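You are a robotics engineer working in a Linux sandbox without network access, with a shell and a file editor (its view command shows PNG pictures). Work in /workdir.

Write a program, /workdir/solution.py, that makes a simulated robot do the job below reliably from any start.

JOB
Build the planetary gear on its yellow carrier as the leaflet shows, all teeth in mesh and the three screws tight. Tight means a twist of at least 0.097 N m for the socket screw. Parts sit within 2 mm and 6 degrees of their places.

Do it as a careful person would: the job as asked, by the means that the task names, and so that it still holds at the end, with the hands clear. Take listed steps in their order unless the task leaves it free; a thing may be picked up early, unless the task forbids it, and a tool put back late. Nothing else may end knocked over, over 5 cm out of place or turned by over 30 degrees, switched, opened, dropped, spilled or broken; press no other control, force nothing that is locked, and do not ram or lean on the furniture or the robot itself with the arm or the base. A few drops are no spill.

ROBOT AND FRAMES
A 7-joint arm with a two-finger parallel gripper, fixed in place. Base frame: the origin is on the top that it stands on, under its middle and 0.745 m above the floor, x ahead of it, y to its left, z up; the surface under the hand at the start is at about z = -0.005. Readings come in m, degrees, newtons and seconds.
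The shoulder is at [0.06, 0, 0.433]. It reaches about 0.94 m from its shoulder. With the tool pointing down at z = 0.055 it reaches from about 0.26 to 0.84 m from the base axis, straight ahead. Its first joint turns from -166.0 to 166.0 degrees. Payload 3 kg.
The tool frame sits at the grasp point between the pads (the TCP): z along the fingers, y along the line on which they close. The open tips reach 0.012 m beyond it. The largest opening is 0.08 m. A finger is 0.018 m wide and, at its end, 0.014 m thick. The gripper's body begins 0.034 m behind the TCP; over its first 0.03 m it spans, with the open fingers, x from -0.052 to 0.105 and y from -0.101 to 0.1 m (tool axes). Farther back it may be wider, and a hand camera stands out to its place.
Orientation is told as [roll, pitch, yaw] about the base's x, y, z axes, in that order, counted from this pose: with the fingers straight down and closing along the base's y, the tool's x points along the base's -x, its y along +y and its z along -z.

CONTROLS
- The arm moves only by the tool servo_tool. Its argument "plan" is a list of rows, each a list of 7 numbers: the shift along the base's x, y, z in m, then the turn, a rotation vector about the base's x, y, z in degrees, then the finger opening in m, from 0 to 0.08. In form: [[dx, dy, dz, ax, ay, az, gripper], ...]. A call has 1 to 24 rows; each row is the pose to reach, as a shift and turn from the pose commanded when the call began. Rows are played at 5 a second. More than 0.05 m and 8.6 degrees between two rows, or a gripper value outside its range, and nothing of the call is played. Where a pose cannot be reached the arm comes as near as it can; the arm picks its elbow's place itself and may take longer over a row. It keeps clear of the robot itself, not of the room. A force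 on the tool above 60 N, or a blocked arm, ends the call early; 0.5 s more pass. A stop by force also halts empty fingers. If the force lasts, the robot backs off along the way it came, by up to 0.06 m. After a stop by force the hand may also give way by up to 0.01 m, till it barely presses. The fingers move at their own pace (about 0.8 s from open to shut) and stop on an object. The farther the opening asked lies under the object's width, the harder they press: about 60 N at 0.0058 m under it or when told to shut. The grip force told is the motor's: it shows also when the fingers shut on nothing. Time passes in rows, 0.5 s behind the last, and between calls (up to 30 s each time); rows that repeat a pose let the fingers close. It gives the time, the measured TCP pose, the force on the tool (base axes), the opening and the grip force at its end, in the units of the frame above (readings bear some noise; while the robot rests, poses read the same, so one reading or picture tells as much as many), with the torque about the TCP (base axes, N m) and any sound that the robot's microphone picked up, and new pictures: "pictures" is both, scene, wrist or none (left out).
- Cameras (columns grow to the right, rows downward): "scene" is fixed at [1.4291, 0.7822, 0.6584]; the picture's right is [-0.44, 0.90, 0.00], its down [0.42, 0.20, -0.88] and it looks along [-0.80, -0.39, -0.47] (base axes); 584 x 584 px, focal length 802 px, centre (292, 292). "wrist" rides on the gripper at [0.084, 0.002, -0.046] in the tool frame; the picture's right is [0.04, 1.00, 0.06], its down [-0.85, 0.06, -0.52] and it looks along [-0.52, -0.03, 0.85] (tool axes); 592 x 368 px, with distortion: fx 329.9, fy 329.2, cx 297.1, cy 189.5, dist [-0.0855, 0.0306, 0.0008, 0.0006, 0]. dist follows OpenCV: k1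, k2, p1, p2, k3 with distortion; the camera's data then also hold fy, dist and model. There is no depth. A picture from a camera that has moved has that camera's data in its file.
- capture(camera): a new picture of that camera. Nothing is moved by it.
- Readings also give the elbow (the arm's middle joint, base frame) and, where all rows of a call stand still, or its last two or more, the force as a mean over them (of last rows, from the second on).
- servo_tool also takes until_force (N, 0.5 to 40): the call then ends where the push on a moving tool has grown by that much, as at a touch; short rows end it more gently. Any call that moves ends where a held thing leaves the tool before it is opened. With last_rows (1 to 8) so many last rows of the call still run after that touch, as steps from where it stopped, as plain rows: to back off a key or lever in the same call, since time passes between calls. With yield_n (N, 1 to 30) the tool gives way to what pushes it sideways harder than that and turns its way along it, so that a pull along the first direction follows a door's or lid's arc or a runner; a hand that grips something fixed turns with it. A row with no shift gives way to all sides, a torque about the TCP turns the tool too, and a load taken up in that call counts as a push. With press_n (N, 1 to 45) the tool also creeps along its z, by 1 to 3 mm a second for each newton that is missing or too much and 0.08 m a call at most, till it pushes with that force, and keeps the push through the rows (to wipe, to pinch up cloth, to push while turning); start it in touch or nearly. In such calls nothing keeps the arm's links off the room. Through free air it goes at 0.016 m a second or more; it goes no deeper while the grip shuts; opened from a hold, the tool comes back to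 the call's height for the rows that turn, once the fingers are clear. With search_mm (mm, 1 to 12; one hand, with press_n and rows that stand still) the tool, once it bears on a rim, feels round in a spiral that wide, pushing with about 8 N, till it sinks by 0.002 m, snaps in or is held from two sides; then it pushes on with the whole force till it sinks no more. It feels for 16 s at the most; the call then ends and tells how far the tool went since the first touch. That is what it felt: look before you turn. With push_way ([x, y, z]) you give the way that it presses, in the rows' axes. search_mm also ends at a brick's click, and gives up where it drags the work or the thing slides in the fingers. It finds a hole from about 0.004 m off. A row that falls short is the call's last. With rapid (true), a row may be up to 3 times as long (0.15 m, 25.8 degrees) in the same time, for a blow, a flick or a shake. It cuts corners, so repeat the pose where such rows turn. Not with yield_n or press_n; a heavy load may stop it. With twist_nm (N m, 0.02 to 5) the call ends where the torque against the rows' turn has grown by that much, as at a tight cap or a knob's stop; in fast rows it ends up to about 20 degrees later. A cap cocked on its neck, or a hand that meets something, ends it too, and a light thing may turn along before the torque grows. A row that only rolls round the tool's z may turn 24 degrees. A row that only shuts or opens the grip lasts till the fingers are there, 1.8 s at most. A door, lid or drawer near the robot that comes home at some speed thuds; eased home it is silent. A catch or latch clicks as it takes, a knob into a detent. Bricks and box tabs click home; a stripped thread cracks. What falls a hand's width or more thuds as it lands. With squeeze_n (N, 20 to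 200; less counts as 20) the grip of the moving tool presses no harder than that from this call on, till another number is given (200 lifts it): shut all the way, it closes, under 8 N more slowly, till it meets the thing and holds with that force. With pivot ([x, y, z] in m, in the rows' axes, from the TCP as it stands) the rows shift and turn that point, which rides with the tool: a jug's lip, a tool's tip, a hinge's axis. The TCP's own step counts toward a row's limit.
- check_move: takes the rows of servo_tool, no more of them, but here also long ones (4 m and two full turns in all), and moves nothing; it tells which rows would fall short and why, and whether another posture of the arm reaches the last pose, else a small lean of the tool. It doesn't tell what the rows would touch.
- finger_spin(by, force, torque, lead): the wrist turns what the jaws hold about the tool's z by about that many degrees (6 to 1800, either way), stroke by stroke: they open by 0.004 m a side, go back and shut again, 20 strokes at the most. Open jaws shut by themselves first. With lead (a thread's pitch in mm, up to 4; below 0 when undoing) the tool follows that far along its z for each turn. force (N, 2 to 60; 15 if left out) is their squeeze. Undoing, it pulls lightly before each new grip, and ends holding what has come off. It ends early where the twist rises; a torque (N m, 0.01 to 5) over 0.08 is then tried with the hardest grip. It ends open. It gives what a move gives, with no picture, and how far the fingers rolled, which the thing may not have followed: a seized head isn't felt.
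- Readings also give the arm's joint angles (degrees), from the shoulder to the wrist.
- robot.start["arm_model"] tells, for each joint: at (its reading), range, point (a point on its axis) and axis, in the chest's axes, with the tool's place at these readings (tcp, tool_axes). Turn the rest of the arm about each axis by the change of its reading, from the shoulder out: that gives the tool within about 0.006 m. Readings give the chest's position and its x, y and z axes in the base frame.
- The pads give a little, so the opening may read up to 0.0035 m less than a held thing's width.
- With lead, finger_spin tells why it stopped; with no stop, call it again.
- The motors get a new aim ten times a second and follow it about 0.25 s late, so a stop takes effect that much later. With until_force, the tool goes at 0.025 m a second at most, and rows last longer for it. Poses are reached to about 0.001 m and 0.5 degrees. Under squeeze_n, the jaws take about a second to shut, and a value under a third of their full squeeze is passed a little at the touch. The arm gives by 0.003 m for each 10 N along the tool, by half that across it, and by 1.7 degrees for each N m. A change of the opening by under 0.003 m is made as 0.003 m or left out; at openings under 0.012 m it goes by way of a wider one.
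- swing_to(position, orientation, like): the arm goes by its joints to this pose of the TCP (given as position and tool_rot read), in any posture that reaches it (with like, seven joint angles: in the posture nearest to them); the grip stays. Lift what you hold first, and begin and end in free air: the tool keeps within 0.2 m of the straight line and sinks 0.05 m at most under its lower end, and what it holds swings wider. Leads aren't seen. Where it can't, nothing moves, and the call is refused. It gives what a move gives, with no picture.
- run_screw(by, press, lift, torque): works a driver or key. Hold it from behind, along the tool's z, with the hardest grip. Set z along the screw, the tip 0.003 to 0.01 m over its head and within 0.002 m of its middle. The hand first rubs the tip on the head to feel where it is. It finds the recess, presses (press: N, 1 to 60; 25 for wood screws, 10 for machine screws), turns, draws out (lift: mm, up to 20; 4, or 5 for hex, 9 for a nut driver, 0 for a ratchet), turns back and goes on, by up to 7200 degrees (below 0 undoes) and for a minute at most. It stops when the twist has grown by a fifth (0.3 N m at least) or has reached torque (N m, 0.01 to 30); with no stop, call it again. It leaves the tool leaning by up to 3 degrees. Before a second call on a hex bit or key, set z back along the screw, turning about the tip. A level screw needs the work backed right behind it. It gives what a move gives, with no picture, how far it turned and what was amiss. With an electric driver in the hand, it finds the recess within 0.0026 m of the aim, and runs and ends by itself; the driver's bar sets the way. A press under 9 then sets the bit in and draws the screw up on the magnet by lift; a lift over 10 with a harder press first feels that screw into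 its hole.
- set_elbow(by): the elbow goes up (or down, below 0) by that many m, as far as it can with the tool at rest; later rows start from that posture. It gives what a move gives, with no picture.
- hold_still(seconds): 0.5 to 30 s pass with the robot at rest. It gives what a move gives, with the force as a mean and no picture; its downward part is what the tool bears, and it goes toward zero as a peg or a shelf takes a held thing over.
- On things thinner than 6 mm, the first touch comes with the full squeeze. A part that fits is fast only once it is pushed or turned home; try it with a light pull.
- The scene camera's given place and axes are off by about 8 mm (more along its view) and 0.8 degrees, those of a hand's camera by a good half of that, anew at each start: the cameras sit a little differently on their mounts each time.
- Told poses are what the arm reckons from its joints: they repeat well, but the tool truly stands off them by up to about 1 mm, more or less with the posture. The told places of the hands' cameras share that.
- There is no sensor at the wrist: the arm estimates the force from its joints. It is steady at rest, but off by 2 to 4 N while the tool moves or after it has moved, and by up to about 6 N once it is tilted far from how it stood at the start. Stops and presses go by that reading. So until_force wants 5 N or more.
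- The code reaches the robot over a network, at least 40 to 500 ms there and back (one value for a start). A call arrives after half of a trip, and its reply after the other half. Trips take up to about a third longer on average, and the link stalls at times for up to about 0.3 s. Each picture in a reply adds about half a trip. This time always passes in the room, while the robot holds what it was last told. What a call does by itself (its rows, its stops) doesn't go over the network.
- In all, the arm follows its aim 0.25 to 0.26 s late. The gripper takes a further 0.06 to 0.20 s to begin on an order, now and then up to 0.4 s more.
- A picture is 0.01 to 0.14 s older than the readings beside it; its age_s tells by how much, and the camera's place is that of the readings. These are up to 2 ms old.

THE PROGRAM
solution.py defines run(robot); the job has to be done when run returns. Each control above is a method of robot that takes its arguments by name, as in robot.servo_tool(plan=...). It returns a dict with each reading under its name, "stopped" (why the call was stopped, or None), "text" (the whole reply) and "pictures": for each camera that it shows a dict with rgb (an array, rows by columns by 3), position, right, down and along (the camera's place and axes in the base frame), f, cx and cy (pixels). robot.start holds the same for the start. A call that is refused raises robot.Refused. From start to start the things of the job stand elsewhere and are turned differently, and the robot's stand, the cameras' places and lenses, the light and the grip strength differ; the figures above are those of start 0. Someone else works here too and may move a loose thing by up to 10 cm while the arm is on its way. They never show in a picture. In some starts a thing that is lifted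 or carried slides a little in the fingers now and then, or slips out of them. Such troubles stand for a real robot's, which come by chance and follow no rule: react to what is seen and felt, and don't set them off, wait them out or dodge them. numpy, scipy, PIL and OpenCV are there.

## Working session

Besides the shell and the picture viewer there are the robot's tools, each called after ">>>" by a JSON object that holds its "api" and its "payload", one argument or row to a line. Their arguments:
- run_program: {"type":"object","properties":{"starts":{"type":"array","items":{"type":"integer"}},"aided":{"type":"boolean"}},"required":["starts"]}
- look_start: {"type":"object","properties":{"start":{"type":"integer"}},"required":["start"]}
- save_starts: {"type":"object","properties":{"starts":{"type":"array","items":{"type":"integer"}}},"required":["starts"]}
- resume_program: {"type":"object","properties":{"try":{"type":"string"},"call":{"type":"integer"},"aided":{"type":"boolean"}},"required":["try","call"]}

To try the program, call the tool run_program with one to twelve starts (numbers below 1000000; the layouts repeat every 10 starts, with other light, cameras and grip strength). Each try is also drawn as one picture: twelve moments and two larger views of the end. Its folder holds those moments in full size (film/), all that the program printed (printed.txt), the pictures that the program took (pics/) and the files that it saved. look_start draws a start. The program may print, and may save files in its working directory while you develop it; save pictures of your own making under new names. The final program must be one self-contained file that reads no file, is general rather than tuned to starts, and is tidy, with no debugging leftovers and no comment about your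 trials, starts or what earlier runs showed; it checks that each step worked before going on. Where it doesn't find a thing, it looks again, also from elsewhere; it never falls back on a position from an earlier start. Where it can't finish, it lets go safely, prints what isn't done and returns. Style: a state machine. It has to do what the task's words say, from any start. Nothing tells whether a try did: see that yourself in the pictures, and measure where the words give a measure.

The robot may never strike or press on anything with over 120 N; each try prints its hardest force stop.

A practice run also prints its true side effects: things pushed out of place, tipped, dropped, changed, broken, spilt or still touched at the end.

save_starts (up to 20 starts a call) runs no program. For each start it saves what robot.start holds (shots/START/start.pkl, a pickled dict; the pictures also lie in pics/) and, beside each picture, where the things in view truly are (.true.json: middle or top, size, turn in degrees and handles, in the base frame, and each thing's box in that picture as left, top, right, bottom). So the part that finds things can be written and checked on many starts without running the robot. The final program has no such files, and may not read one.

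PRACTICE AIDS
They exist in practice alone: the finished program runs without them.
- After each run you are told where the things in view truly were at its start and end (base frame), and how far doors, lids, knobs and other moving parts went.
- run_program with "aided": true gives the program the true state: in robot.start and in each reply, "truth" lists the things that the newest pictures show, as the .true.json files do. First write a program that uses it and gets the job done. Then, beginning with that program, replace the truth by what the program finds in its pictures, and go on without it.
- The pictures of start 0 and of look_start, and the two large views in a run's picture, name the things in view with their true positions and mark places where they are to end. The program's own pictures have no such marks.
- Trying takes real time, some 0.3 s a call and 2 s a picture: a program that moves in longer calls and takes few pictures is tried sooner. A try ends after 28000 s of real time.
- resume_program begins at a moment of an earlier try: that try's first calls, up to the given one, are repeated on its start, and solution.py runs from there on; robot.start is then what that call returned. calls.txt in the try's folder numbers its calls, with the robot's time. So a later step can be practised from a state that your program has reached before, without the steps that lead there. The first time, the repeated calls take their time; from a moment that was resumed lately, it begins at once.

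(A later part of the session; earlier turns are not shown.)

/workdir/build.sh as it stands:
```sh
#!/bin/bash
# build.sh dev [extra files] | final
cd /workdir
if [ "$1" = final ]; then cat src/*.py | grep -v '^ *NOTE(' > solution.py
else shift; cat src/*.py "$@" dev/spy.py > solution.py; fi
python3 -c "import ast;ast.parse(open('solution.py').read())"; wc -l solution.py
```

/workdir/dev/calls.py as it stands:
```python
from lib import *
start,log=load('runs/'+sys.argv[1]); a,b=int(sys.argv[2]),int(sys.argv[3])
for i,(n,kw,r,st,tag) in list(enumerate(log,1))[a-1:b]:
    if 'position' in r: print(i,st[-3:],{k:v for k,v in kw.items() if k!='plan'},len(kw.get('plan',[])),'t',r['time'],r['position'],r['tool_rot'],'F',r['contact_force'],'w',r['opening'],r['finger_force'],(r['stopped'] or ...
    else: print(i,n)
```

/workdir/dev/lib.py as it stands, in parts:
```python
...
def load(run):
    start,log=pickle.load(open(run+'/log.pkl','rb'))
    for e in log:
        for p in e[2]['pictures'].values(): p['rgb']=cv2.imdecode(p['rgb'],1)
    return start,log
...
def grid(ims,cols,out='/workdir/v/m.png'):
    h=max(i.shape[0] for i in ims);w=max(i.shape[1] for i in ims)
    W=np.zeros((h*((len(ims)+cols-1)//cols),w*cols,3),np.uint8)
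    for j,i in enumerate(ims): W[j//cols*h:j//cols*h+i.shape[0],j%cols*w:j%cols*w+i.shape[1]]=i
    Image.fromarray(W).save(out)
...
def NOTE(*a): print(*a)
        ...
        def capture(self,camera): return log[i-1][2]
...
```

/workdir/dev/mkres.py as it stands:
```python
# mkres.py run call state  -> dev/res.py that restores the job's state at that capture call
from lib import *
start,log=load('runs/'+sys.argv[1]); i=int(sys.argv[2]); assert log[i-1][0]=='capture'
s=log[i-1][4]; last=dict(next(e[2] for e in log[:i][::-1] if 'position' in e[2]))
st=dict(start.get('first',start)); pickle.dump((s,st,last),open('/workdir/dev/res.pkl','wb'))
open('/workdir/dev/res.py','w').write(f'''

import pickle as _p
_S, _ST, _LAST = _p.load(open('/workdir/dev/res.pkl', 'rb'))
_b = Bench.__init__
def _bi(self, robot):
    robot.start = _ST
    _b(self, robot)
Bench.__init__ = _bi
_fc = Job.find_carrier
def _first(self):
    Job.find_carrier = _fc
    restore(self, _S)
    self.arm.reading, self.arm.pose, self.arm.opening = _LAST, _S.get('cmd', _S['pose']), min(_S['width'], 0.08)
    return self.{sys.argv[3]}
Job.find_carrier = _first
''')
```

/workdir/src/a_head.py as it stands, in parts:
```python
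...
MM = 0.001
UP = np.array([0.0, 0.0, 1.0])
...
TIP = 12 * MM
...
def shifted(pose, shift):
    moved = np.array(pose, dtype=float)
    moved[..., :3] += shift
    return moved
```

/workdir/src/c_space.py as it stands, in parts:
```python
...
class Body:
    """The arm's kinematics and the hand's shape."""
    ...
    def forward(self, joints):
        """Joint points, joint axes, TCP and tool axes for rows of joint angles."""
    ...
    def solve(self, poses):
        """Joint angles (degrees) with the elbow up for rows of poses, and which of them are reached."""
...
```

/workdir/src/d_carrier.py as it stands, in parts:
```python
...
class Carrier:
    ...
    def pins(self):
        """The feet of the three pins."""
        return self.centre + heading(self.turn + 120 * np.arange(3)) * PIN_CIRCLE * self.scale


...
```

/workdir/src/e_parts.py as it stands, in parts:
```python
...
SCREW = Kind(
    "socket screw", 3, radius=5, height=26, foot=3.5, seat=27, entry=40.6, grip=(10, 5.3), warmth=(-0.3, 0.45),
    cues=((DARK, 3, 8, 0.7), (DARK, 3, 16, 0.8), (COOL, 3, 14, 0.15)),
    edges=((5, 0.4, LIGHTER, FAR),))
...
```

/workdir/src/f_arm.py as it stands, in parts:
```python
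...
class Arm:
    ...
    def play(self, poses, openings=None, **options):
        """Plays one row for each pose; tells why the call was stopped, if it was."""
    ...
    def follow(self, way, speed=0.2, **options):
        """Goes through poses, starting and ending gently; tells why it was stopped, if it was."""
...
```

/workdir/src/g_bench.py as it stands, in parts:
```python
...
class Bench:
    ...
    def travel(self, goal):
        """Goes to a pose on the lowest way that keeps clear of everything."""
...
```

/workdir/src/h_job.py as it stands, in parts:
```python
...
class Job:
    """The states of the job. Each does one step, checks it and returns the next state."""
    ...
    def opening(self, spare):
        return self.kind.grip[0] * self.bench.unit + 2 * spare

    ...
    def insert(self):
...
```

```bash
cd /workdir && python3 -c "
import sys; sys.path.insert(0,'dev')
from lib import *
start,log=load('runs/009_start8')
for i in (74,76,127,128,380): print(log[i-1][2]['joint angles'],log[i-1][2]['position'],log[i-1][2]['tool_rot'])
b=Body(start); print(b.forward(np.radians([log[75][2]['joint angles']]))[0]); print(b.solve(np.array([[0.7599,0.1325,0.1407,-4.286,44,0]])))
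"; python3 dev/mkres.py 009_start0 619 exp; cat > dev/exp.py <<'EOF'


def exp(self):
    arm, bench = self.arm, self.bench
    spare, sweep = 2.5 * MM, 32
    head = bench.carrier.pins()[self.number] + UP * (SCREW.entry * bench.unit + TIP + 1.0 * MM)
    middle = np.array([*head, arm.pose[3], 0, 0])
    def turned(pose, angles): return pose + np.outer(angles, [0, 0, 0, 1, 0, 0])
    def tr(tag):
        r = self.robot.capture(camera='scene')
        NOTE(tag, (arm.measured - arm.pose) * [1000, 1000, 1000, 1, 1, 1], arm.width, [(t['name'][:8], t['centre'], t['yaw']) for t in r['truth'] if t['name'][:8] in ('planet c', 'keeper p', 'socket s', 'sun gear') and t['centre'][0] > .3])
    arm.opening = self.opening(spare)
    bench.travel(shifted(middle, UP * 0.035))
    arm.follow([middle], 0.025, until_force=7)
    middle = arm.pose
    for stroke in range(7):
        back = np.linspace(arm.pose, turned(middle, [sweep])[0], 4)[1:]
        rows = np.vstack([back, turned(middle, np.array([3, 3, 1, -1, -3, -3, -3]) * sweep / 3)])
        arm.play(rows, [arm.opening] * 4 + [0] * 6, squeeze_n=200)
        tr('turned')
        arm.play([arm.pose], [self.opening(spare)], pictures='wrist')
Job.exp = exp
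EOF
./build.sh dev dev/res.py dev/exp.py
```

```text
[20.3, 29.2, -22.4, 166.3, -53.1, -12.7, 45.8] [0.3008, 0.0409, 0.0736] [0.0, 5.9, 6.1]
[29.0, 46.7, -25.3, 160.5, -47.6, -25.7, 47.6] [0.2952, 0.042, 0.0188] [0.2, 6.0, 6.1]
[-18.0, 41.7, 9.6, 149.0, -118.4, 11.8, 78.4] [0.2948, 0.0415, 0.0169] [0.0, 6.1, 30.3]
[-18.9, 44.0, 10.2, 147.6, -120.0, 12.9, 79.6] [0.2946, 0.0416, 0.0068] [0.0, 6.1, 30.3]
[29.2, 88.4, 17.5, 23.5, -49.0, 101.7, -43.0] [0.697, 0.2807, 0.1062] [0.4, 44.0, 82.3]
[[[ 0.0598 -0.      0.433 ]
  [ 0.0598 -0.      0.433 ]
  [ 0.261   0.1115  0.6497]
  [ 0.3228  0.1054  0.5955]
  [ 0.2643 -0.0276  0.2306]
  [ 0.2643 -0.0276  0.2306]
  [ 0.3049  0.0423  0.1181]]]
(array([[ 12.1783,  97.2811,  29.6293,  33.    , 135.0359, 172.2007, 117.2811]]), array([False]))
1419 solution.py
Traceback (most recent call last):
  File "/workdir/dev/mkres.py", line 3, in <module>
    start,log=load('runs/'+sys.argv[1]); i=int(sys.argv[2]); assert log[i-1][0]=='capture'
                                                                    ^^^^^^^^^^^^^^^^^^^^^^
AssertionError
cat: dev/res.py: No such file or directory
```

>>> {"api": "resume_program", "payload": {
  "try": "009_start0",
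  "call": 619,
  "aided": true
}}

```text
start 0: the program ran to its end; ended at 937 s after 0 calls; force stops 0; side effects: none; picture: runs/010_start0/film.png
truly, at the start (base frame, m): thrust washer middle [0.55, 0.44, 0.015], turned 29.0 degrees; thrust washer middle [0.555, 0.387, 0.015], turned -167.0 degrees; thrust washer middle [0.56, 0.333, 0.015], turned 165.0 degrees; needle bearing middle [0.615, 0.455, 0.014], turned 150.0 degrees; needle bearing middle [0.617, 0.409, 0.014], turned 81.0 degrees; needle bearing middle [0.624, 0.326, 0.014], turned -177.0 degrees; planet gear middle [0.661, 0.454, 0.014], turned -62.0 degrees; planet gear middle [0.68, 0.4, 0.014], turned -21.0 degrees; planet gear middle [0.667, 0.338, 0.014], turned 127.0 degrees; spacer collar middle [0.736, 0.46, 0.017], turned -174.0 degrees; spacer collar middle [0.742, 0.406, 0.017], turned -89.0 degrees; spacer collar middle [0.747, 0.353, 0.017], turned 156.0 degrees; thrust button middle [0.577, 0.196, -0.001], turned -170.0 degrees; sun gear middle [0.663, 0.203, 0.028], turned 165.0 degrees; ring gear middle [0.216, 0.34, 0.008], turned -161.0 degrees; keeper plate middle [0.226, 0.187, 0.007], turned -178.0 degrees
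truly, at the end (base frame, m): thrust washer middle [0.46, 0.286, 0.018], turned 13.0 degrees; thrust washer middle [0.45, 0.225, 0.018], turned 168.0 degrees; planet gear middle [0.46, 0.285, 0.031], turned -46.0 degrees; planet gear middle [0.45, 0.225, 0.031], turned -69.0 degrees; planet gear middle [0.402, 0.264, 0.031], turned 169.0 degrees; spacer collar middle [0.45, 0.225, 0.046], turned -70.0 degrees; spacer collar middle [0.402, 0.264, 0.046], turned -92.0 degrees; spacer collar middle [0.46, 0.286, 0.046], turned 145.0 degrees; sun gear middle [0.437, 0.258, 0.053], turned 171.0 degrees; ring gear middle [0.438, 0.258, 0.029], turned 175.0 degrees; keeper plate middle [0.44, 0.25, 0.062], turned -159.0 degrees; socket screw middle [0.459, 0.286, 0.055], turned -20.0 degrees; socket screw middle [0.401, 0.264, 0.061], turned 141.0 degrees; socket screw middle [0.015, 0.35, 0.015], turned 59.0 degrees; planet carrier middle [0.437, 0.258, 0.025], turned -159.0 degrees; leaflet middle [0.445, -0.02, 0.121], turned 159.0 degrees
CRASH
```

```bash
cd /workdir; python3 dev/calls.py 009_start0 612 622 | cut -c1-150; ls runs | tail -3
```

```text
612 ['go', 'follow', 'play'] {} 6 t 933.3 [0.4008, 0.2637, 0.1249] [-0.5, 0.7, -9.2] F [0.9, 0.1, -1.9] w 0.0149 0.0 
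613 check_move
614 ['go', 'follow', 'play'] {} 3 t 934.8 [0.406, 0.2594, 0.1399] [-0.4, 0.6, -9.1] F [-0.4, -1.3, -1.1] w 0.0799 0.0 
615 capture
616 check_move
617 ['go', 'follow', 'play'] {} 2 t 936.3 [0.4058, 0.2594, 0.1397] [-0.1, 0.2, -9.1] F [-0.3, -0.7, -0.6] w 0.0799 0.2 
618 capture
619 check_move
620 ['go', 'follow', 'play'] {} 3 t 938.0 [0.4017, 0.2635, 0.1064] [-0.3, 0.4, -9.3] F [1.4, -1.6, 1.0] w 0.0516 0.0 
621 ['tighten', 'follow', 'play'] {'until_force': 7} 9 t 940.5 [0.4013, 0.2637, 0.0724] [-0.3, 0.4, -9.3] F [-2.3, -2.0, 3.0] w 0.0154 0.1 
622 ['run', 'tighten', 'play'] {'squeeze_n': 200} 10 t 943.7 [0.4013, 0.2636, 0.0724] [0.0, 0.4, -41.1] F [-0.9, -2.7, 4.7] w 0.0092 60.1 
009_start0
009_start8
010_start0
```

```bash
cd /workdir && python3 dev/mkres.py 009_start0 618 exp && ./build.sh dev dev/res.py dev/exp.py
```

```text
1435 solution.py
```

>>> {"api": "resume_program", "payload": {
  "try": "009_start0",
  "call": 619,
  "aided": true
}}

```text
start 0: the program ran to its end; ended at 976 s after 24 calls; force stops 1, the hardest at 60 N; side effects: us gear keeper is still touched; picture: runs/011_start0/film.png
truly, at the start (base frame, m): thrust washer middle [0.55, 0.44, 0.015], turned 29.0 degrees; thrust washer middle [0.555, 0.387, 0.015], turned -167.0 degrees; thrust washer middle [0.56, 0.333, 0.015], turned 165.0 degrees; needle bearing middle [0.615, 0.455, 0.014], turned 150.0 degrees; needle bearing middle [0.617, 0.409, 0.014], turned 81.0 degrees; needle bearing middle [0.624, 0.326, 0.014], turned -177.0 degrees; planet gear middle [0.661, 0.454, 0.014], turned -62.0 degrees; planet gear middle [0.68, 0.4, 0.014], turned -21.0 degrees; planet gear middle [0.667, 0.338, 0.014], turned 127.0 degrees; spacer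 collar middle [0.736, 0.46, 0.017], turned -174.0 degrees; spacer collar middle [0.742, 0.406, 0.017], turned -89.0 degrees; spacer collar middle [0.747, 0.353, 0.017], turned 156.0 degrees; thrust button middle [0.577, 0.196, -0.001], turned -170.0 degrees; sun gear middle [0.663, 0.203, 0.028], turned 165.0 degrees; ring gear middle [0.216, 0.34, 0.008], turned -161.0 degrees; keeper plate middle [0.226, 0.187, 0.007], turned -178.0 degrees
truly, at the end (base frame, m): thrust washer middle [0.463, 0.259, 0.018], turned -10.0 degrees; thrust washer middle [0.431, 0.206, 0.018], turned 144.0 degrees; planet gear middle [0.464, 0.258, 0.031], turned -69.0 degrees; planet gear middle [0.431, 0.206, 0.031], turned -93.0 degrees; planet gear middle [0.402, 0.261, 0.031], turned 146.0 degrees; spacer collar middle [0.431, 0.206, 0.046], turned -94.0 degrees; spacer collar middle [0.401, 0.261, 0.046], turned -116.0 degrees; spacer collar middle [0.463, 0.258, 0.046], turned 122.0 degrees; sun gear middle [0.433, 0.241, 0.053], turned 149.0 degrees; ring gear middle [0.433, 0.241, 0.029], turned 152.0 degrees; keeper plate middle [0.432, 0.232, 0.062], turned 178.0 degrees; socket screw middle [0.464, 0.258, 0.055], turned -38.0 degrees; socket screw middle [0.402, 0.261, 0.06], turned 119.0 degrees; socket screw middle [0.015, 0.35, 0.015], turned 59.0 degrees; planet carrier middle [0.432, 0.242, 0.025], turned 178.0 degrees; leaflet middle [0.445, -0.02, 0.121], turned 159.0 degrees
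```

```bash
cd /workdir; sed "s/[(),']//g" runs/011_start0/notes.txt | grep -v 'stops so' | cut -c1-220; cat > dev/pics.py <<'EOF'
from lib import *
start,log=load('runs/'+sys.argv[1]); sc=float(sys.argv[3])
idx=[int(a) for a in sys.argv[4:]] or [i for i,e in enumerate(log,1) if 'wrist' in e[2]['pictures']]
ims=[cv2.resize(log[i-1][2]['pictures']['wrist']['rgb'],None,fx=sc,fy=sc,interpolation=cv2.INTER_AREA) for i in idx]
for i,im in zip(idx,ims): cv2.putText(im,str(i),(3,14),0,.5,(0,255,0),1)
grid(ims,int(sys.argv[2]))
EOF
python3 dev/pics.py 011_start0 4 0.7
```

```text
5 turned [ 0.1033 -0.0172 0.7581 0.2395 0.4 0. ] 0.0092 [sun gear [0.437 0.258 0.053] 171.0 keeper p [0.44 0.25 0.062] -159.0 socket s [0.459 0.286 0.055] -20.0 socket s [0.401 0.264 0.061] 77.0 planet c [0.437 0.258 0.0
8 turned [ 0.2033 -0.2172 0.6581 0.4395 0.4 0. ] 0.0089 [sun gear [0.437 0.258 0.053] 171.0 keeper p [0.44 0.25 0.062] -159.0 socket s [0.459 0.286 0.055] -19.0 socket s [0.401 0.264 0.061] 12.0 planet c [0.437 0.258 0.0
11 turned [ 0.2033 -0.0172 0.7581 -0.0605 0.2 0. ] 0.0089 [sun gear [0.437 0.258 0.053] 171.0 keeper p [0.44 0.25 0.062] -159.0 socket s [0.459 0.286 0.055] -18.0 socket s [0.401 0.264 0.061] -54.0 planet c [0.437 0.258 
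12 ! run stopped in row 1: the force on the tool passed its limit at 60 N the {}
14 turned [-0.8967 2.483 0.7581 0.0395 0.3 -0.1 ] 0.0089 [sun gear [0.438 0.258 0.053] 171.0 keeper p [0.441 0.25 0.062] -159.0 socket s [0.46 0.287 0.055] -17.0 socket s [0.402 0.265 0.061] -116.0 planet c [0.438 0.259 
17 turned [-0.9967 2.583 0.7581 0.3395 0.4 0. ] 0.0089 [sun gear [0.439 0.258 0.053] 172.0 keeper p [0.442 0.25 0.062] -158.0 socket s [0.461 0.286 0.055] -16.0 socket s [0.403 0.264 0.06] -178.0 planet c [0.439 0.258 0.
20 turned [-0.1967 -0.9172 0.3581 0.2395 0.3 -0.1 ] 0.0086 [sun gear [0.434 0.241 0.053] 149.0 keeper p [0.434 0.232 0.062] 178.0 socket s [0.466 0.258 0.055] -39.0 socket s [0.404 0.26 0.06] 117.0 planet c [0.434 0.241 
23 turned [-1.397 -1.817 0.6581 0.2395 0.2 -0.3 ] 0.0092 [sun gear [0.433 0.241 0.053] 149.0 keeper p [0.432 0.232 0.062] 178.0 socket s [0.464 0.258 0.055] -38.0 socket s [0.402 0.26 0.06] 119.0 planet c [0.432 0.242 0.
24 cpu 1
```

View /workdir/v/m.png

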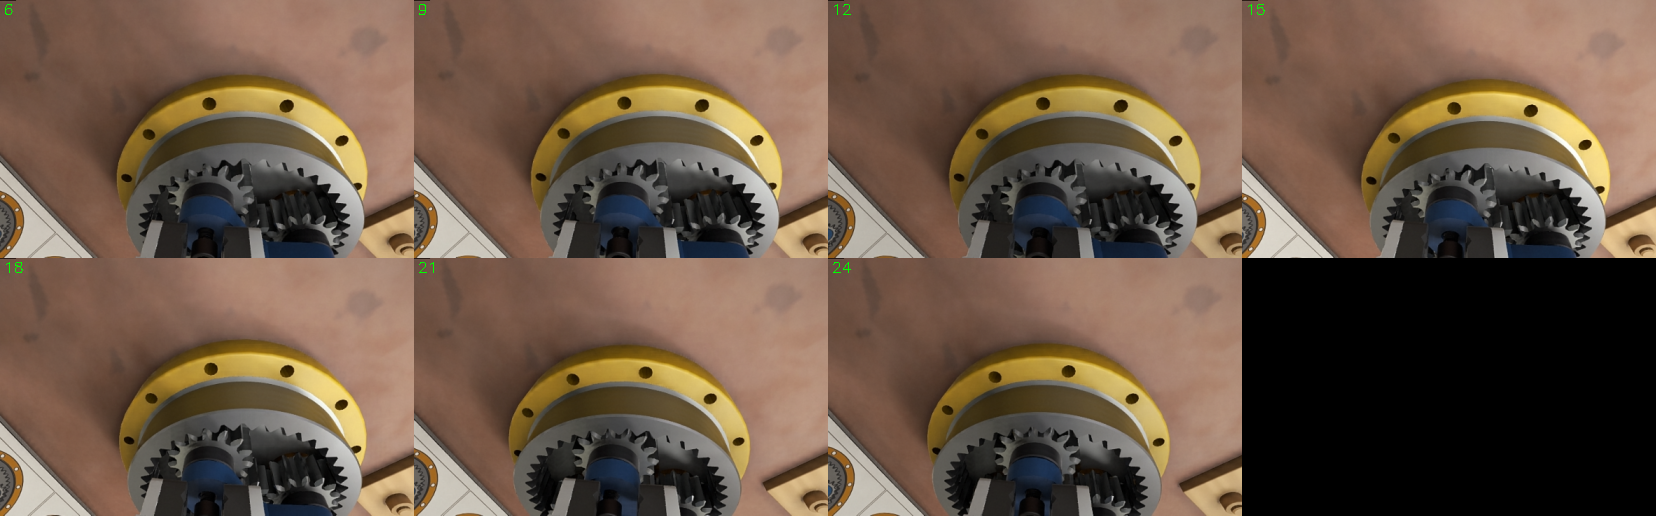

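```bash
cd /workdir && ls && wc -l src/*.py && cat build.sh nv.sh && cat src/a_head.py src/b_view.py
```

```text
build.sh
dev
mont.py
nv.sh
pics
runs
shots
solution.py
src
start0
v
   80 src/a_head.py
  144 src/b_view.py
  172 src/c_space.py
  123 src/d_carrier.py
  200 src/e_parts.py
   60 src/e_tleaf.py
   93 src/f_arm.py
  164 src/g_bench.py
  304 src/h_job.py
 1340 total
#!/bin/bash
# build.sh dev [extra files] | final
cd /workdir
if [ "$1" = final ]; then cat src/*.py | grep -v '^ *NOTE(' > solution.py
else shift; cat src/*.py "$@" dev/spy.py > solution.py; fi
python3 -c "import ast;ast.parse(open('solution.py').read())"; wc -l solution.py
#!/bin/bash
grep -v "stock\|^[0-9]* plan \|key Box\| turn 0.0\|^[0-9]* carrier 0.115 0 (\|'taken'\|every row is\|! [a-z_]* {'stops so\|sank and bears again, or is held" /workdir/runs/$1/notes.txt | sed 's/thrust //; s/needle //; s/ gear//; s/spacer //; s/socket //; s/Hold(pitch=/(/; s/twist=//' | cut -c1-${2:-150}
"""Builds the planetary stage on its yellow carrier, in the order of the leaflet.

A pose is [x, y, z, yaw, pitch, roll] in metres and degrees in the base frame. Sizes of the
kit are nominal; they are multiplied by the scale that is measured on the carrier.
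"""
from dataclasses import dataclass, field, replace

import cv2
import numpy as np
from scipy import ndimage
from scipy.optimize import least_squares
from scipy.spatial.transform import Rotation

MM = 0.001
UP = np.array([0.0, 0.0, 1.0])

# The robot.
SHOULDER = np.array([0.06, 0.0])
TOOL_DOWN = np.diag([-1.0, 1.0, -1.0])
TIP = 12 * MM
PAD_HALF = 8.5 * MM
WIDE_OPEN = 80 * MM
SURVEY_HEIGHT = 0.3
BENCH_GUESS = -5 * MM

# The carrier; heights count from its face.
CARRIER_HEIGHT = 20 * MM
CARRIER_RADIUS = 76.5 * MM
BOLT_CIRCLE = 70 * MM
BOLT_HOLE = 3.1 * MM
PIN_CIRCLE = 34 * MM
PIN_RADIUS = 6 * MM
PIN_HEIGHT = 36 * MM

# What else stands on the bench.
LEAFLET_SIZE = np.array([0.40, 0.30, 0.14])
LEAFLET_SLOPE = 60.5
KEY_HEIGHT = 0.12


class Trouble(Exception):
    """A step did not work."""


def heading(degrees):
    """Level unit vectors at these angles."""
    angle = np.radians(degrees)
    return np.stack([np.cos(angle), np.sin(angle), np.zeros_like(angle)], axis=-1)


def bearing(vector):
    return np.degrees(np.arctan2(vector[..., 1], vector[..., 0]))


def wrap(degrees, period=360.0):
    return (degrees + period / 2) % period - period / 2


def apart(a, b):
    """Distance as seen from above."""
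    return np.linalg.norm(np.asarray(a)[..., :2] - np.asarray(b)[..., :2], axis=-1)


def spokes(count):
    return heading(np.arange(count) * 360.0 / count)


def attitude(pose):
    return Rotation.from_euler("xyz", np.asarray(pose)[..., :2:-1], degrees=True)


def tool_axes(pose):
    """The tool's x, y and z as columns."""
    return attitude(pose).as_matrix() @ TOOL_DOWN


def shifted(pose, shift):
    moved = np.array(pose, dtype=float)
    moved[..., :3] += shift
    return moved


# ---------------------------------------------------------------------------- pictures

class View:
    """A picture with its camera. Colours are logarithmic, so that light only adds to them."""

    def __init__(self, picture):
        self.told_place = np.array(picture["position"], dtype=float)
        axes = np.array([picture["right"], picture["down"], picture["along"]]).T
        self.told_axes = Rotation.from_matrix(axes).as_matrix()
        self.place, self.axes = self.told_place, self.told_axes
        self.focal = np.array([picture["f"], picture.get("fy", picture["f"])])
        self.middle = np.array([picture["cx"], picture["cy"]]) - 0.5
        self.dist = np.array(picture.get("dist", np.zeros(5)), dtype=float)
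        smooth = cv2.GaussianBlur(np.asarray(picture["rgb"], dtype=np.float32), (0, 0), 0.6)
        self.image = np.log(smooth + 12)
        self.cast = np.zeros(3, dtype=np.float32)

    def remount(self, mount):
        """Corrects the told camera by a shift and a turn in its own axes."""
        self.place = self.told_place + self.told_axes @ mount[:3]
        self.axes = self.told_axes @ Rotation.from_rotvec(mount[3:]).as_matrix()

    def blank(self, corners):
        """Takes out the pixels that a convex body hides."""
        pixels = self.pixels(corners, limit=9.0)
        pixels = pixels[pixels[:, 0] > -9000]
        if len(pixels) > 2:
            mask = np.zeros(self.image.shape[:2], np.uint8)
            cv2.fillConvexPoly(mask, cv2.convexHull(pixels.astype(np.int32)), 1)
            self.image[mask > 0] = np.nan

    def _distort(self, x, y):
        k1, k2, p1, p2, k3 = self.dist
        r2 = x * x + y * y
        gain = 1 + r2 * (k1 + r2 * (k2 + r2 * k3))
        return np.stack([x * gain + 2 * p1 * x * y + p2 * (r2 + 2 * x * x),
                         y * gain + p1 * (r2 + 2 * y * y) + 2 * p2 * x * y], axis=-1)

    def pixels(self, points, limit=2.5):
        local = (points - self.place) @ self.axes
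        depth = np.maximum(local[..., 2], 1e-4)
        x, y = local[..., 0] / depth, local[..., 1] / depth
        pixels = self._distort(x, y) * self.focal + self.middle
        pixels[x * x + y * y > limit] = -1e4
        return pixels

    def rays(self, pixels):
        wanted = (np.asarray(pixels) - self.middle) / self.focal
        plain = wanted.copy()
        for _ in range(10):
            plain += wanted - self._distort(plain[..., 0], plain[..., 1])
        return np.concatenate([plain, np.ones_like(plain[..., :1])], axis=-1) @ self.axes.T

    def to_height(self, points, height):
        """Slides points along their lines of sight to another height."""
        sight = points - self.place
        return self.place + sight * (height - self.place[2]) / sight[..., 2:]

    def colours(self, points):
        """The colour seen at each point; NaN where it is out of view."""
        pixels = self.pixels(points).astype(np.float32).reshape(-1, 2)
        rows = np.resize(pixels, (len(pixels) // 512 + 1, 512, 2))
        seen = cv2.remap(self.image, rows, None, cv2.INTER_LINEAR, borderValue=(np.nan,) * 3)
        return (seen.reshape(-1, 3)[:len(pixels)] - self.cast).reshape(points.shape)

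    def grain(self, point):
        """The size of a pixel at that point."""
        return np.linalg.norm(point - self.place) / self.focal[0]


class Plan:
    """A picture redrawn from above, on the level plane through a point."""

    def __init__(self, view, centre, reach, step):
        ticks = np.arange(-reach, reach + step / 2, step)
        x, y = np.meshgrid(ticks, ticks)
        self.points = np.stack([x, y, np.zeros_like(x)], axis=-1) + centre
        self.colours = view.colours(self.points)
        self.step = step

    def around(self, layer, radius, count):
        """For every cell, the layer's values at so many places on a circle round it."""
        layer = np.ascontiguousarray(layer, dtype=np.float32)
        flags = cv2.INTER_LINEAR | cv2.WARP_INVERSE_MAP
        return np.array([cv2.warpAffine(layer, np.array([[1, 0, x], [0, 1, y]]), layer.shape,
                                        flags=flags, borderValue=np.nan)
                         for x, y, _ in spokes(count) * radius / self.step])

    def peaks(self, score, least, spacing, most):
        """The best local maxima of a score, as (value, point)."""
        score = np.nan_to_num(score, nan=-9.0)
        tops = ndimage.maximum_filter(score, 2 * int(spacing / self.step) + 1)
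        chosen = (score == tops) & (score > least)
        order = np.argsort(-score[chosen])[:most]
        return list(zip(score[chosen][order], self.points[chosen][order]))


def yellowness(colours):
    return np.minimum(colours[..., 0], colours[..., 1]) - colours[..., 2]


def mixed(change, mix):
    """A change of colour along a mix of red, green and blue; with no mix, its size."""
    return np.linalg.norm(change, axis=-1) if mix is None else change @ mix


def share(contrast, enough):
    """How far a contrast is there all round (first axis), from 0 to 1."""
    return np.clip(np.nan_to_num(contrast) / enough, -0.5, 1).mean(axis=0)


def trace_circle(view, centre, radius, slack, mix, count):
    """Edge points near a level circle. A mix of colours rises outward there."""
    step = min(view.grain(centre) / 3, slack / 4)
    offsets = np.arange(-slack, slack + step / 2, step)
    ways = spokes(count)
    profile = np.exp(view.colours(centre + ways[:, None] * (radius + offsets)[:, None]))
    slope = ndimage.gaussian_filter1d(profile, 1.5, axis=1, order=1, mode="nearest")
    slope = mixed(slope, mix)
    seen = np.isfinite(slope).all(axis=1)
    slope = np.nan_to_num(slope)
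    best = slope.argmax(axis=1)
    inner = np.clip(best, 1, len(offsets) - 2)
    before, top, after = (slope[np.arange(count), inner + k] for k in (-1, 0, 1))
    fine = 0.5 * (after - before) / np.maximum(2 * top - before - after, 1e-6)
    good = seen & (best == inner) & (top * view.grain(centre) / step > 1.5)
    return (centre + ways * (radius + offsets[inner] + fine * step)[:, None])[good]


def fit_circle(points, centre, radius):
    """Middle, radius and scatter of the level circle through most of the points."""
    guess = np.array([centre[0], centre[1], radius])
    weight = np.ones(len(points))
    for _ in range(8):
        distance = apart(points, guess)
        slopes = np.column_stack([(points[:, :2] - guess[:2]) / distance[:, None], np.ones(len(points))])
        miss = distance - guess[2]
        change = np.linalg.lstsq(slopes * weight[:, None], miss * weight, rcond=1e-3)[0]
        guess += change
        miss = np.abs(miss - slopes @ change)
        weight = 1 / np.hypot(1, miss / (1.5 * np.median(miss) + 0.03 * MM))
    return np.array([guess[0], guess[1], centre[2]]), guess[2], np.median(miss)
```

```bash
cd /workdir && cat src/c_space.py src/d_carrier.py
```

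```text
# ---------------------------------------------------------------------------- room to move

@dataclass
class Post:
    """An upright cylinder or tube that reaches down to the bench."""
    top: np.ndarray
    radius: float
    bore: float = -1.0

    def distance(self, points):
        out = np.hypot(points[..., 0] - self.top[0], points[..., 1] - self.top[1])
        side = np.maximum(out - self.radius, self.bore - out)
        over = points[..., 2] - self.top[2]
        return np.hypot(np.maximum(side, 0), np.maximum(over, 0)) + np.minimum(np.maximum(side, over), 0)


@dataclass
class Box:
    centre: np.ndarray
    half: tuple
    axes: np.ndarray = field(default_factory=lambda: np.eye(3))

    def distance(self, points):
        out = np.abs((points - self.centre) @ self.axes) - self.half
        return np.linalg.norm(np.maximum(out, 0), axis=-1) + np.minimum(out.max(axis=-1), 0)

    def lattice(self):
        ticks = np.array(np.meshgrid(*[np.linspace(-1, 1, 11)] * 3)).reshape(3, -1).T
        return self.centre + ticks * self.half @ self.axes.T


ROBOT_BODY = [
    Box(np.array([-0.01, 0.045, 0.088]), (0.16, 0.175, 0.015)),
    Post(np.array([0.0, 0.0, 0.08]), 0.125),
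    Post(np.array([*SHOULDER, 0.125]), 0.074),
    Post(np.array([*SHOULDER, 0.5]), 0.062),
    Box(np.array([*SHOULDER, 0.42]), (0.085, 0.085, 0.09)),
]


def prism(low, high, spacing):
    """Points on the skin of a body between two rectangles (x from, x to, y from, y to, z)."""
    low, high = np.array(low), np.array(high)
    sizes = (low[1] - low[0], low[3] - low[2], high[4] - low[4])
    u, v, w = np.meshgrid(*(np.linspace(0, 1, int(abs(size) / spacing) + 2) for size in sizes))
    skin = (u % 1 == 0) | (v % 1 == 0) | (w == 0)
    u, v, cut = u[skin], v[skin], low + w[skin][:, None] * (high - low)
    return np.column_stack([cut[:, 0] + u * (cut[:, 1] - cut[:, 0]),
                            cut[:, 2] + v * (cut[:, 3] - cut[:, 2]), cut[:, 4]]) * MM


def finger_points(opening, side, spare=0.0, spacing=4.5):
    pad = opening / 2 / MM
    return prism((-9 - spare, 9 + spare, pad - spare, pad + 14 + spare, 12 + spare),
                 (-9.3 - spare, 9.3 + spare, pad - spare, pad + 28 + spare, -34), spacing) * (1, side, 1)


class Body:
    """The arm's kinematics and the hand's shape."""

    def __init__(self, start):
        model = start["arm_model"]
        chest, axes = np.array(start["chest position"]), np.array(start["chest axes"])
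        self.rest = np.radians(model["at"])
        self.limits = np.radians(model["range"])
        self.joint_points = np.array(model["point"]) @ axes + chest
        self.joint_axes = np.array(model["axis"]) @ axes
        self.tcp = np.array(start["position"])
        self.tool = tool_axes(np.concatenate([self.tcp, start["tool_rot"][::-1]]))
        camera = View(start["pictures"]["wrist"])
        self.lens = (camera.place - self.tcp) @ self.tool
        self.lens_axes = self.tool.T @ camera.axes
        housing = prism((-16, 16, -16, 16, 4), (-16, 16, -16, 16, -30), 8) @ self.lens_axes.T + self.lens
        self.hand = np.concatenate([
            prism((-21, 21, -102, 102, -34), (-32, 32, -103, 103, -110), 9),
            prism((-52, -20, -18, 18, -46), (-52, -20, -18, 18, -90), 9),
            prism((-48, 48, -90, 60, -110), (-52, 52, -60, 60, -250), 25),
            np.linspace((0.03, 0, -0.095), housing.mean(axis=0), 8), housing])

    def forward(self, joints):
        """Joint points, joint axes, TCP and tool axes for rows of joint angles."""
        turn, shift = np.tile(np.eye(3), (len(joints), 1, 1)), np.zeros((len(joints), 3))
        points, axes = [], []
        for point, axis, angle in zip(self.joint_points, self.joint_axes, (joints - self.rest).T):
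            points.append(turn @ point + shift)
            axes.append(turn @ axis)
            turn = turn @ Rotation.from_rotvec(angle[:, None] * axis).as_matrix()
            shift = points[-1] - turn @ point
        return np.stack(points, axis=1), np.stack(axes, axis=1), turn @ self.tcp + shift, turn @ self.tool

    def solve(self, poses):
        """Joint angles (degrees) with the elbow up for rows of poses, and which of them are reached."""
        azimuth = bearing(poses[:, :2] - SHOULDER)
        joints = np.tile([0.0, 25, 0, 120, 0, 35, 0], (len(poses), 1))
        joints[:, 0], joints[:, 6] = azimuth, azimuth - poses[:, 3]
        joints, wanted = np.radians(joints), tool_axes(poses)
        low, high = self.limits[:, 0] + 0.03, self.limits[:, 1] - 0.03
        low[3] = np.radians(33)
        ease = np.array([1, 1, 0.5, 1, 1, 1, 1])
        for _ in range(25):
            points, axes, tcp, tool = self.forward(joints)
            twist = Rotation.from_matrix(wanted @ tool.transpose(0, 2, 1)).as_rotvec()
            miss = np.hstack([poses[:, :3] - tcp, 0.3 * twist])
            slopes = np.concatenate([np.cross(axes, tcp[:, None] - points), 0.3 * axes], axis=2) * ease[:, None]
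            pull = np.linalg.solve(slopes.transpose(0, 2, 1) @ slopes + 2e-4 * np.eye(6), miss[..., None])
            change = (slopes @ pull)[..., 0] * ease
            change /= np.maximum(1, np.abs(change).max(axis=1, keepdims=True) / 0.35)
            joints = np.clip(joints + change, low, high)
        return np.degrees(joints), np.linalg.norm(miss, axis=1) < 0.5 * MM

    def strain(self, poses, obstacles):
        """How awkward each pose is for the arm; infinite if it is out of reach or a link would touch."""
        joints, reached = self.solve(poses)
        points = self.forward(np.radians(joints))[0]
        forearm = np.linspace(points[:, 3], points[:, 5], 6, axis=1)
        for obstacle in obstacles:
            reached &= obstacle.distance(forearm).min(axis=1) > 0.055
        limits = np.degrees(self.limits)
        margin = np.minimum(joints - limits[:, 0], limits[:, 1] - joints)
        cost = (np.maximum(0, 1 - margin / 20) ** 2).sum(axis=1) + (joints[:, 2] / 60) ** 2
        cost += np.maximum(0, (55 - joints[:, 3]) / 20) ** 2 + (joints[:, 4] / 120) ** 2
        return np.where(reached, cost, np.inf)

    def clearance(self, poses, opening, obstacles, load=None, enough=0.03):
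        """The least gap between the obstacles and the hand (with a load in tool axes) at each pose."""
        groups = [(finger_points(opening, 1), 0), (finger_points(opening, -1), 0), (self.hand, 2 * MM)]
        if load is not None:
            groups.append((load, 0))
        axes = tool_axes(poses).transpose(0, 2, 1)
        gaps = np.full(len(poses), enough)
        for skin, spare in groups:
            for patch in np.array_split(skin, len(skin) // 150 + 1):
                middle = patch.mean(axis=0)
                size = np.linalg.norm(patch - middle, axis=1).max() + spare
                middles = middle @ axes + poses[:, :3]
                for obstacle in obstacles:
                    near = np.flatnonzero((obstacle.distance(middles) - size < gaps) & (gaps > -2 * MM))
                    if len(near):
                        points = patch @ axes[near] + poses[near, None, :3]
                        gaps[near] = np.minimum(gaps[near], obstacle.distance(points).min(axis=1) - spare)
        return gaps

    def with_lens_at(self, place, poses):
        """The poses shifted so that the hand's camera is at that place."""
        return shifted(poses, place - poses[..., :3] - tool_axes(poses) @ self.lens)

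    def aimed_at(self, point, distance, poses):
        """The poses shifted so that the point lies in the middle of the picture."""
        return self.with_lens_at(point - tool_axes(poses) @ self.lens_axes[:, 2] * distance, poses)


def poses_at(point, yaws, pitches):
    """All these attitudes at one point, with the yaw in the range of the wrist."""
    middle = bearing(point[:2] - SHOULDER) + 45
    return np.array([[*point, middle + wrap(yaw - middle), pitch, 0.0] for pitch in pitches for yaw in yaws])


def line(start, goal):
    return np.linspace(start, goal, int(np.linalg.norm(goal[:3] - start[:3]) / 0.015) + 2)


def arc(start, goal, height):
    """Poses from one to another: up to a height, round the robot's column, and down."""
    ends = np.array([start, goal])
    count = int(max(apart(start, goal) / 0.015, np.abs(goal[3:] - start[3:]).max() / 8)) + 2
    level = np.linspace(start, goal, count)
    radii = np.linspace(*apart(ends, SHOULDER), count)
    level[:, :2] = SHOULDER + heading(np.linspace(*bearing(ends[:, :2] - SHOULDER), count))[:, :2] * radii[:, None]
    level[:, 2] = np.maximum(level[:, 2], height)
    return np.vstack([line(start, level[0]), level[1:], line(level[-1], goal)])


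# ---------------------------------------------------------------------------- the carrier

@dataclass
class Carrier:
    centre: np.ndarray  # the middle of its face
    turn: float = 0.0  # the bearing of the first pin
    scale: float = 1.0

    @property
    def bench(self):
        return self.centre[2] - CARRIER_HEIGHT * self.scale

    def holes(self):
        return self.centre + heading(self.turn + 15 + 30 * np.arange(12)) * BOLT_CIRCLE * self.scale

    def pins(self):
        """The feet of the three pins."""
        return self.centre + heading(self.turn + 120 * np.arange(3)) * PIN_CIRCLE * self.scale


def spot_carrier(view):
    """Places where a yellow rim runs round a grey face, as (score, point)."""
    plan = Plan(view, np.array([0.25, 0.0, BENCH_GUESS + CARRIER_HEIGHT]), 0.75, 3 * MM)
    yellow = yellowness(plan.colours)
    face = np.maximum(plan.around(yellow, 53 * MM, 24), plan.around(yellow, 45 * MM, 24))
    scores = [share(plan.around(yellow, BOLT_CIRCLE * scale, 24) - face, 0.35) for scale in (0.93, 1.0, 1.07)]
    return plan.peaks(cv2.GaussianBlur(np.max(scores, axis=0), (0, 0), 1), 0.5, 0.08, 3)


def find_bolt_circle(view, guess, reach):
    """The carrier as one picture shows it, with the numbers and places of its bolt holes."""
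    plan = Plan(view, guess.centre, CARRIER_RADIUS + reach, 0.8 * MM)
    red = plan.colours[..., 0]
    depth = np.min(plan.around(red, 4.6 * MM * guess.scale, 8), axis=0) - cv2.GaussianBlur(red, (0, 0), 1.5)
    yellow = np.median(plan.around(yellowness(plan.colours), 4.6 * MM * guess.scale, 8), axis=0)
    spots = np.array([point for _, point in plan.peaks(depth * (yellow > 0.3), 0.15, 5 * MM, 50)])
    best, support = None, 3
    for first in spots:
        for second in spots[np.abs(apart(spots, first) / (36.2 * MM * guess.scale) - 1) < 0.16]:
            chord = second - first
            centre = first + chord / 2 + np.cross(UP, chord) / (2 * np.tan(np.radians(15)))
            turn = guess.turn + wrap(bearing(first - centre) - 15 - guess.turn, 30)
            carrier = Carrier(centre, turn, apart(first, centre) / BOLT_CIRCLE)
            miss = apart(carrier.holes()[:, None], spots).min(axis=1)
            count = np.clip(1 - (miss / (6 * MM)) ** 2, 0, 1).sum()
            if count > support:
                best, support = carrier, count
    if best is None:
        return None
    numbers, places = [], []
    for number, hole in enumerate(best.holes()):
        spot = spots[apart(spots, hole).argmin()]
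        rim = trace_circle(view, spot, BOLT_HOLE * best.scale, 2 * MM, (1, 0.5, 0), 24)
        if apart(spot, hole) < 5 * MM and len(rim) >= 20:
            place, radius, scatter = fit_circle(rim, spot, BOLT_HOLE)
            if abs(radius - BOLT_HOLE * best.scale) < 0.7 * MM and scatter < 0.25 * MM:
                numbers.append(number)
                places.append(place)
    return (best, np.array(numbers), np.array(places)) if len(numbers) >= 4 else None


def locate_carrier(view, carrier, reach):
    """The carrier's place as the arm reckons it in the posture of this view."""
    found = find_bolt_circle(view, carrier, reach)
    if found is None:
        return None
    rough, numbers, places = found

    def misses(values):
        holes = Carrier(values[:3], values[3], carrier.scale).holes()[numbers]
        off = (view.to_height(places, values[2]) - holes)[:, :2]
        return np.append(off, 0.3 * (values[2] - carrier.centre[2])) / MM

    fit = least_squares(misses, [*rough.centre, rough.turn], loss="soft_l1", f_scale=0.15, x_scale="jac")
    if np.median(np.abs(fit.fun)) > 0.3 or abs(fit.x[2] - carrier.centre[2]) > 3 * MM:
        return None
    return Carrier(fit.x[:3], fit.x[3], carrier.scale)


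def calibrate(views, guess):
    """Solves for the camera's mount and for the carrier from views of the bolt holes."""
    sightings = []
    for view in views:
        found = find_bolt_circle(view, guess, 0.04)
        if found:
            guess = found[0]
            sightings.append((view, found[1], view.pixels(found[2])))
    if len(sightings) < 5:
        raise Trouble("the carrier's bolt holes are not seen")

    def misses(values):
        holes = Carrier(values[:3], *values[3:5]).holes()
        off = [values[5:8] / 0.01, values[8:] / 0.02]
        for view, numbers, pixels in sightings:
            view.remount(values[5:])
            off.append((view.pixels(holes[numbers]) - pixels).ravel())
        return np.concatenate(off)

    start = np.concatenate([guess.centre, [guess.turn, guess.scale], np.zeros(6)])
    fit = least_squares(misses, start, loss="soft_l1", f_scale=0.7, x_scale="jac")
    if np.percentile(np.abs(fit.fun), 95) > 1.8:
        raise Trouble("the views of the carrier do not agree")
    for view in views:
        view.remount(fit.x[5:])
    choices = [Carrier(fit.x[:3], fit.x[3] + 30 * k, fit.x[4]) for k in range(4)]
    return fit.x[5:], max(choices, key=lambda carrier: pins_seen(views, carrier))


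def pins_seen(views, carrier):
    """How clearly dark tapped holes show where this carrier has the tops of its pins."""
    tops = carrier.pins() + UP * PIN_HEIGHT * carrier.scale
    rims = tops + spokes(8)[:, None] * 4.5 * MM * carrier.scale
    return np.mean([share((view.colours(rims) - view.colours(tops))[..., 1], 0.6) for view in views])


def colour_cast(views, carrier):
    """The camera's tint, read off the carrier's grey face."""
    face = carrier.centre + spokes(36) * 55 * MM * carrier.scale
    colours = np.concatenate([view.colours(face) + view.cast for view in views])
    unclipped = colours[colours.max(axis=1) <= np.nanpercentile(colours.max(axis=1), 30)]
    return np.median(unclipped - unclipped.mean(axis=1, keepdims=True), axis=0)
```

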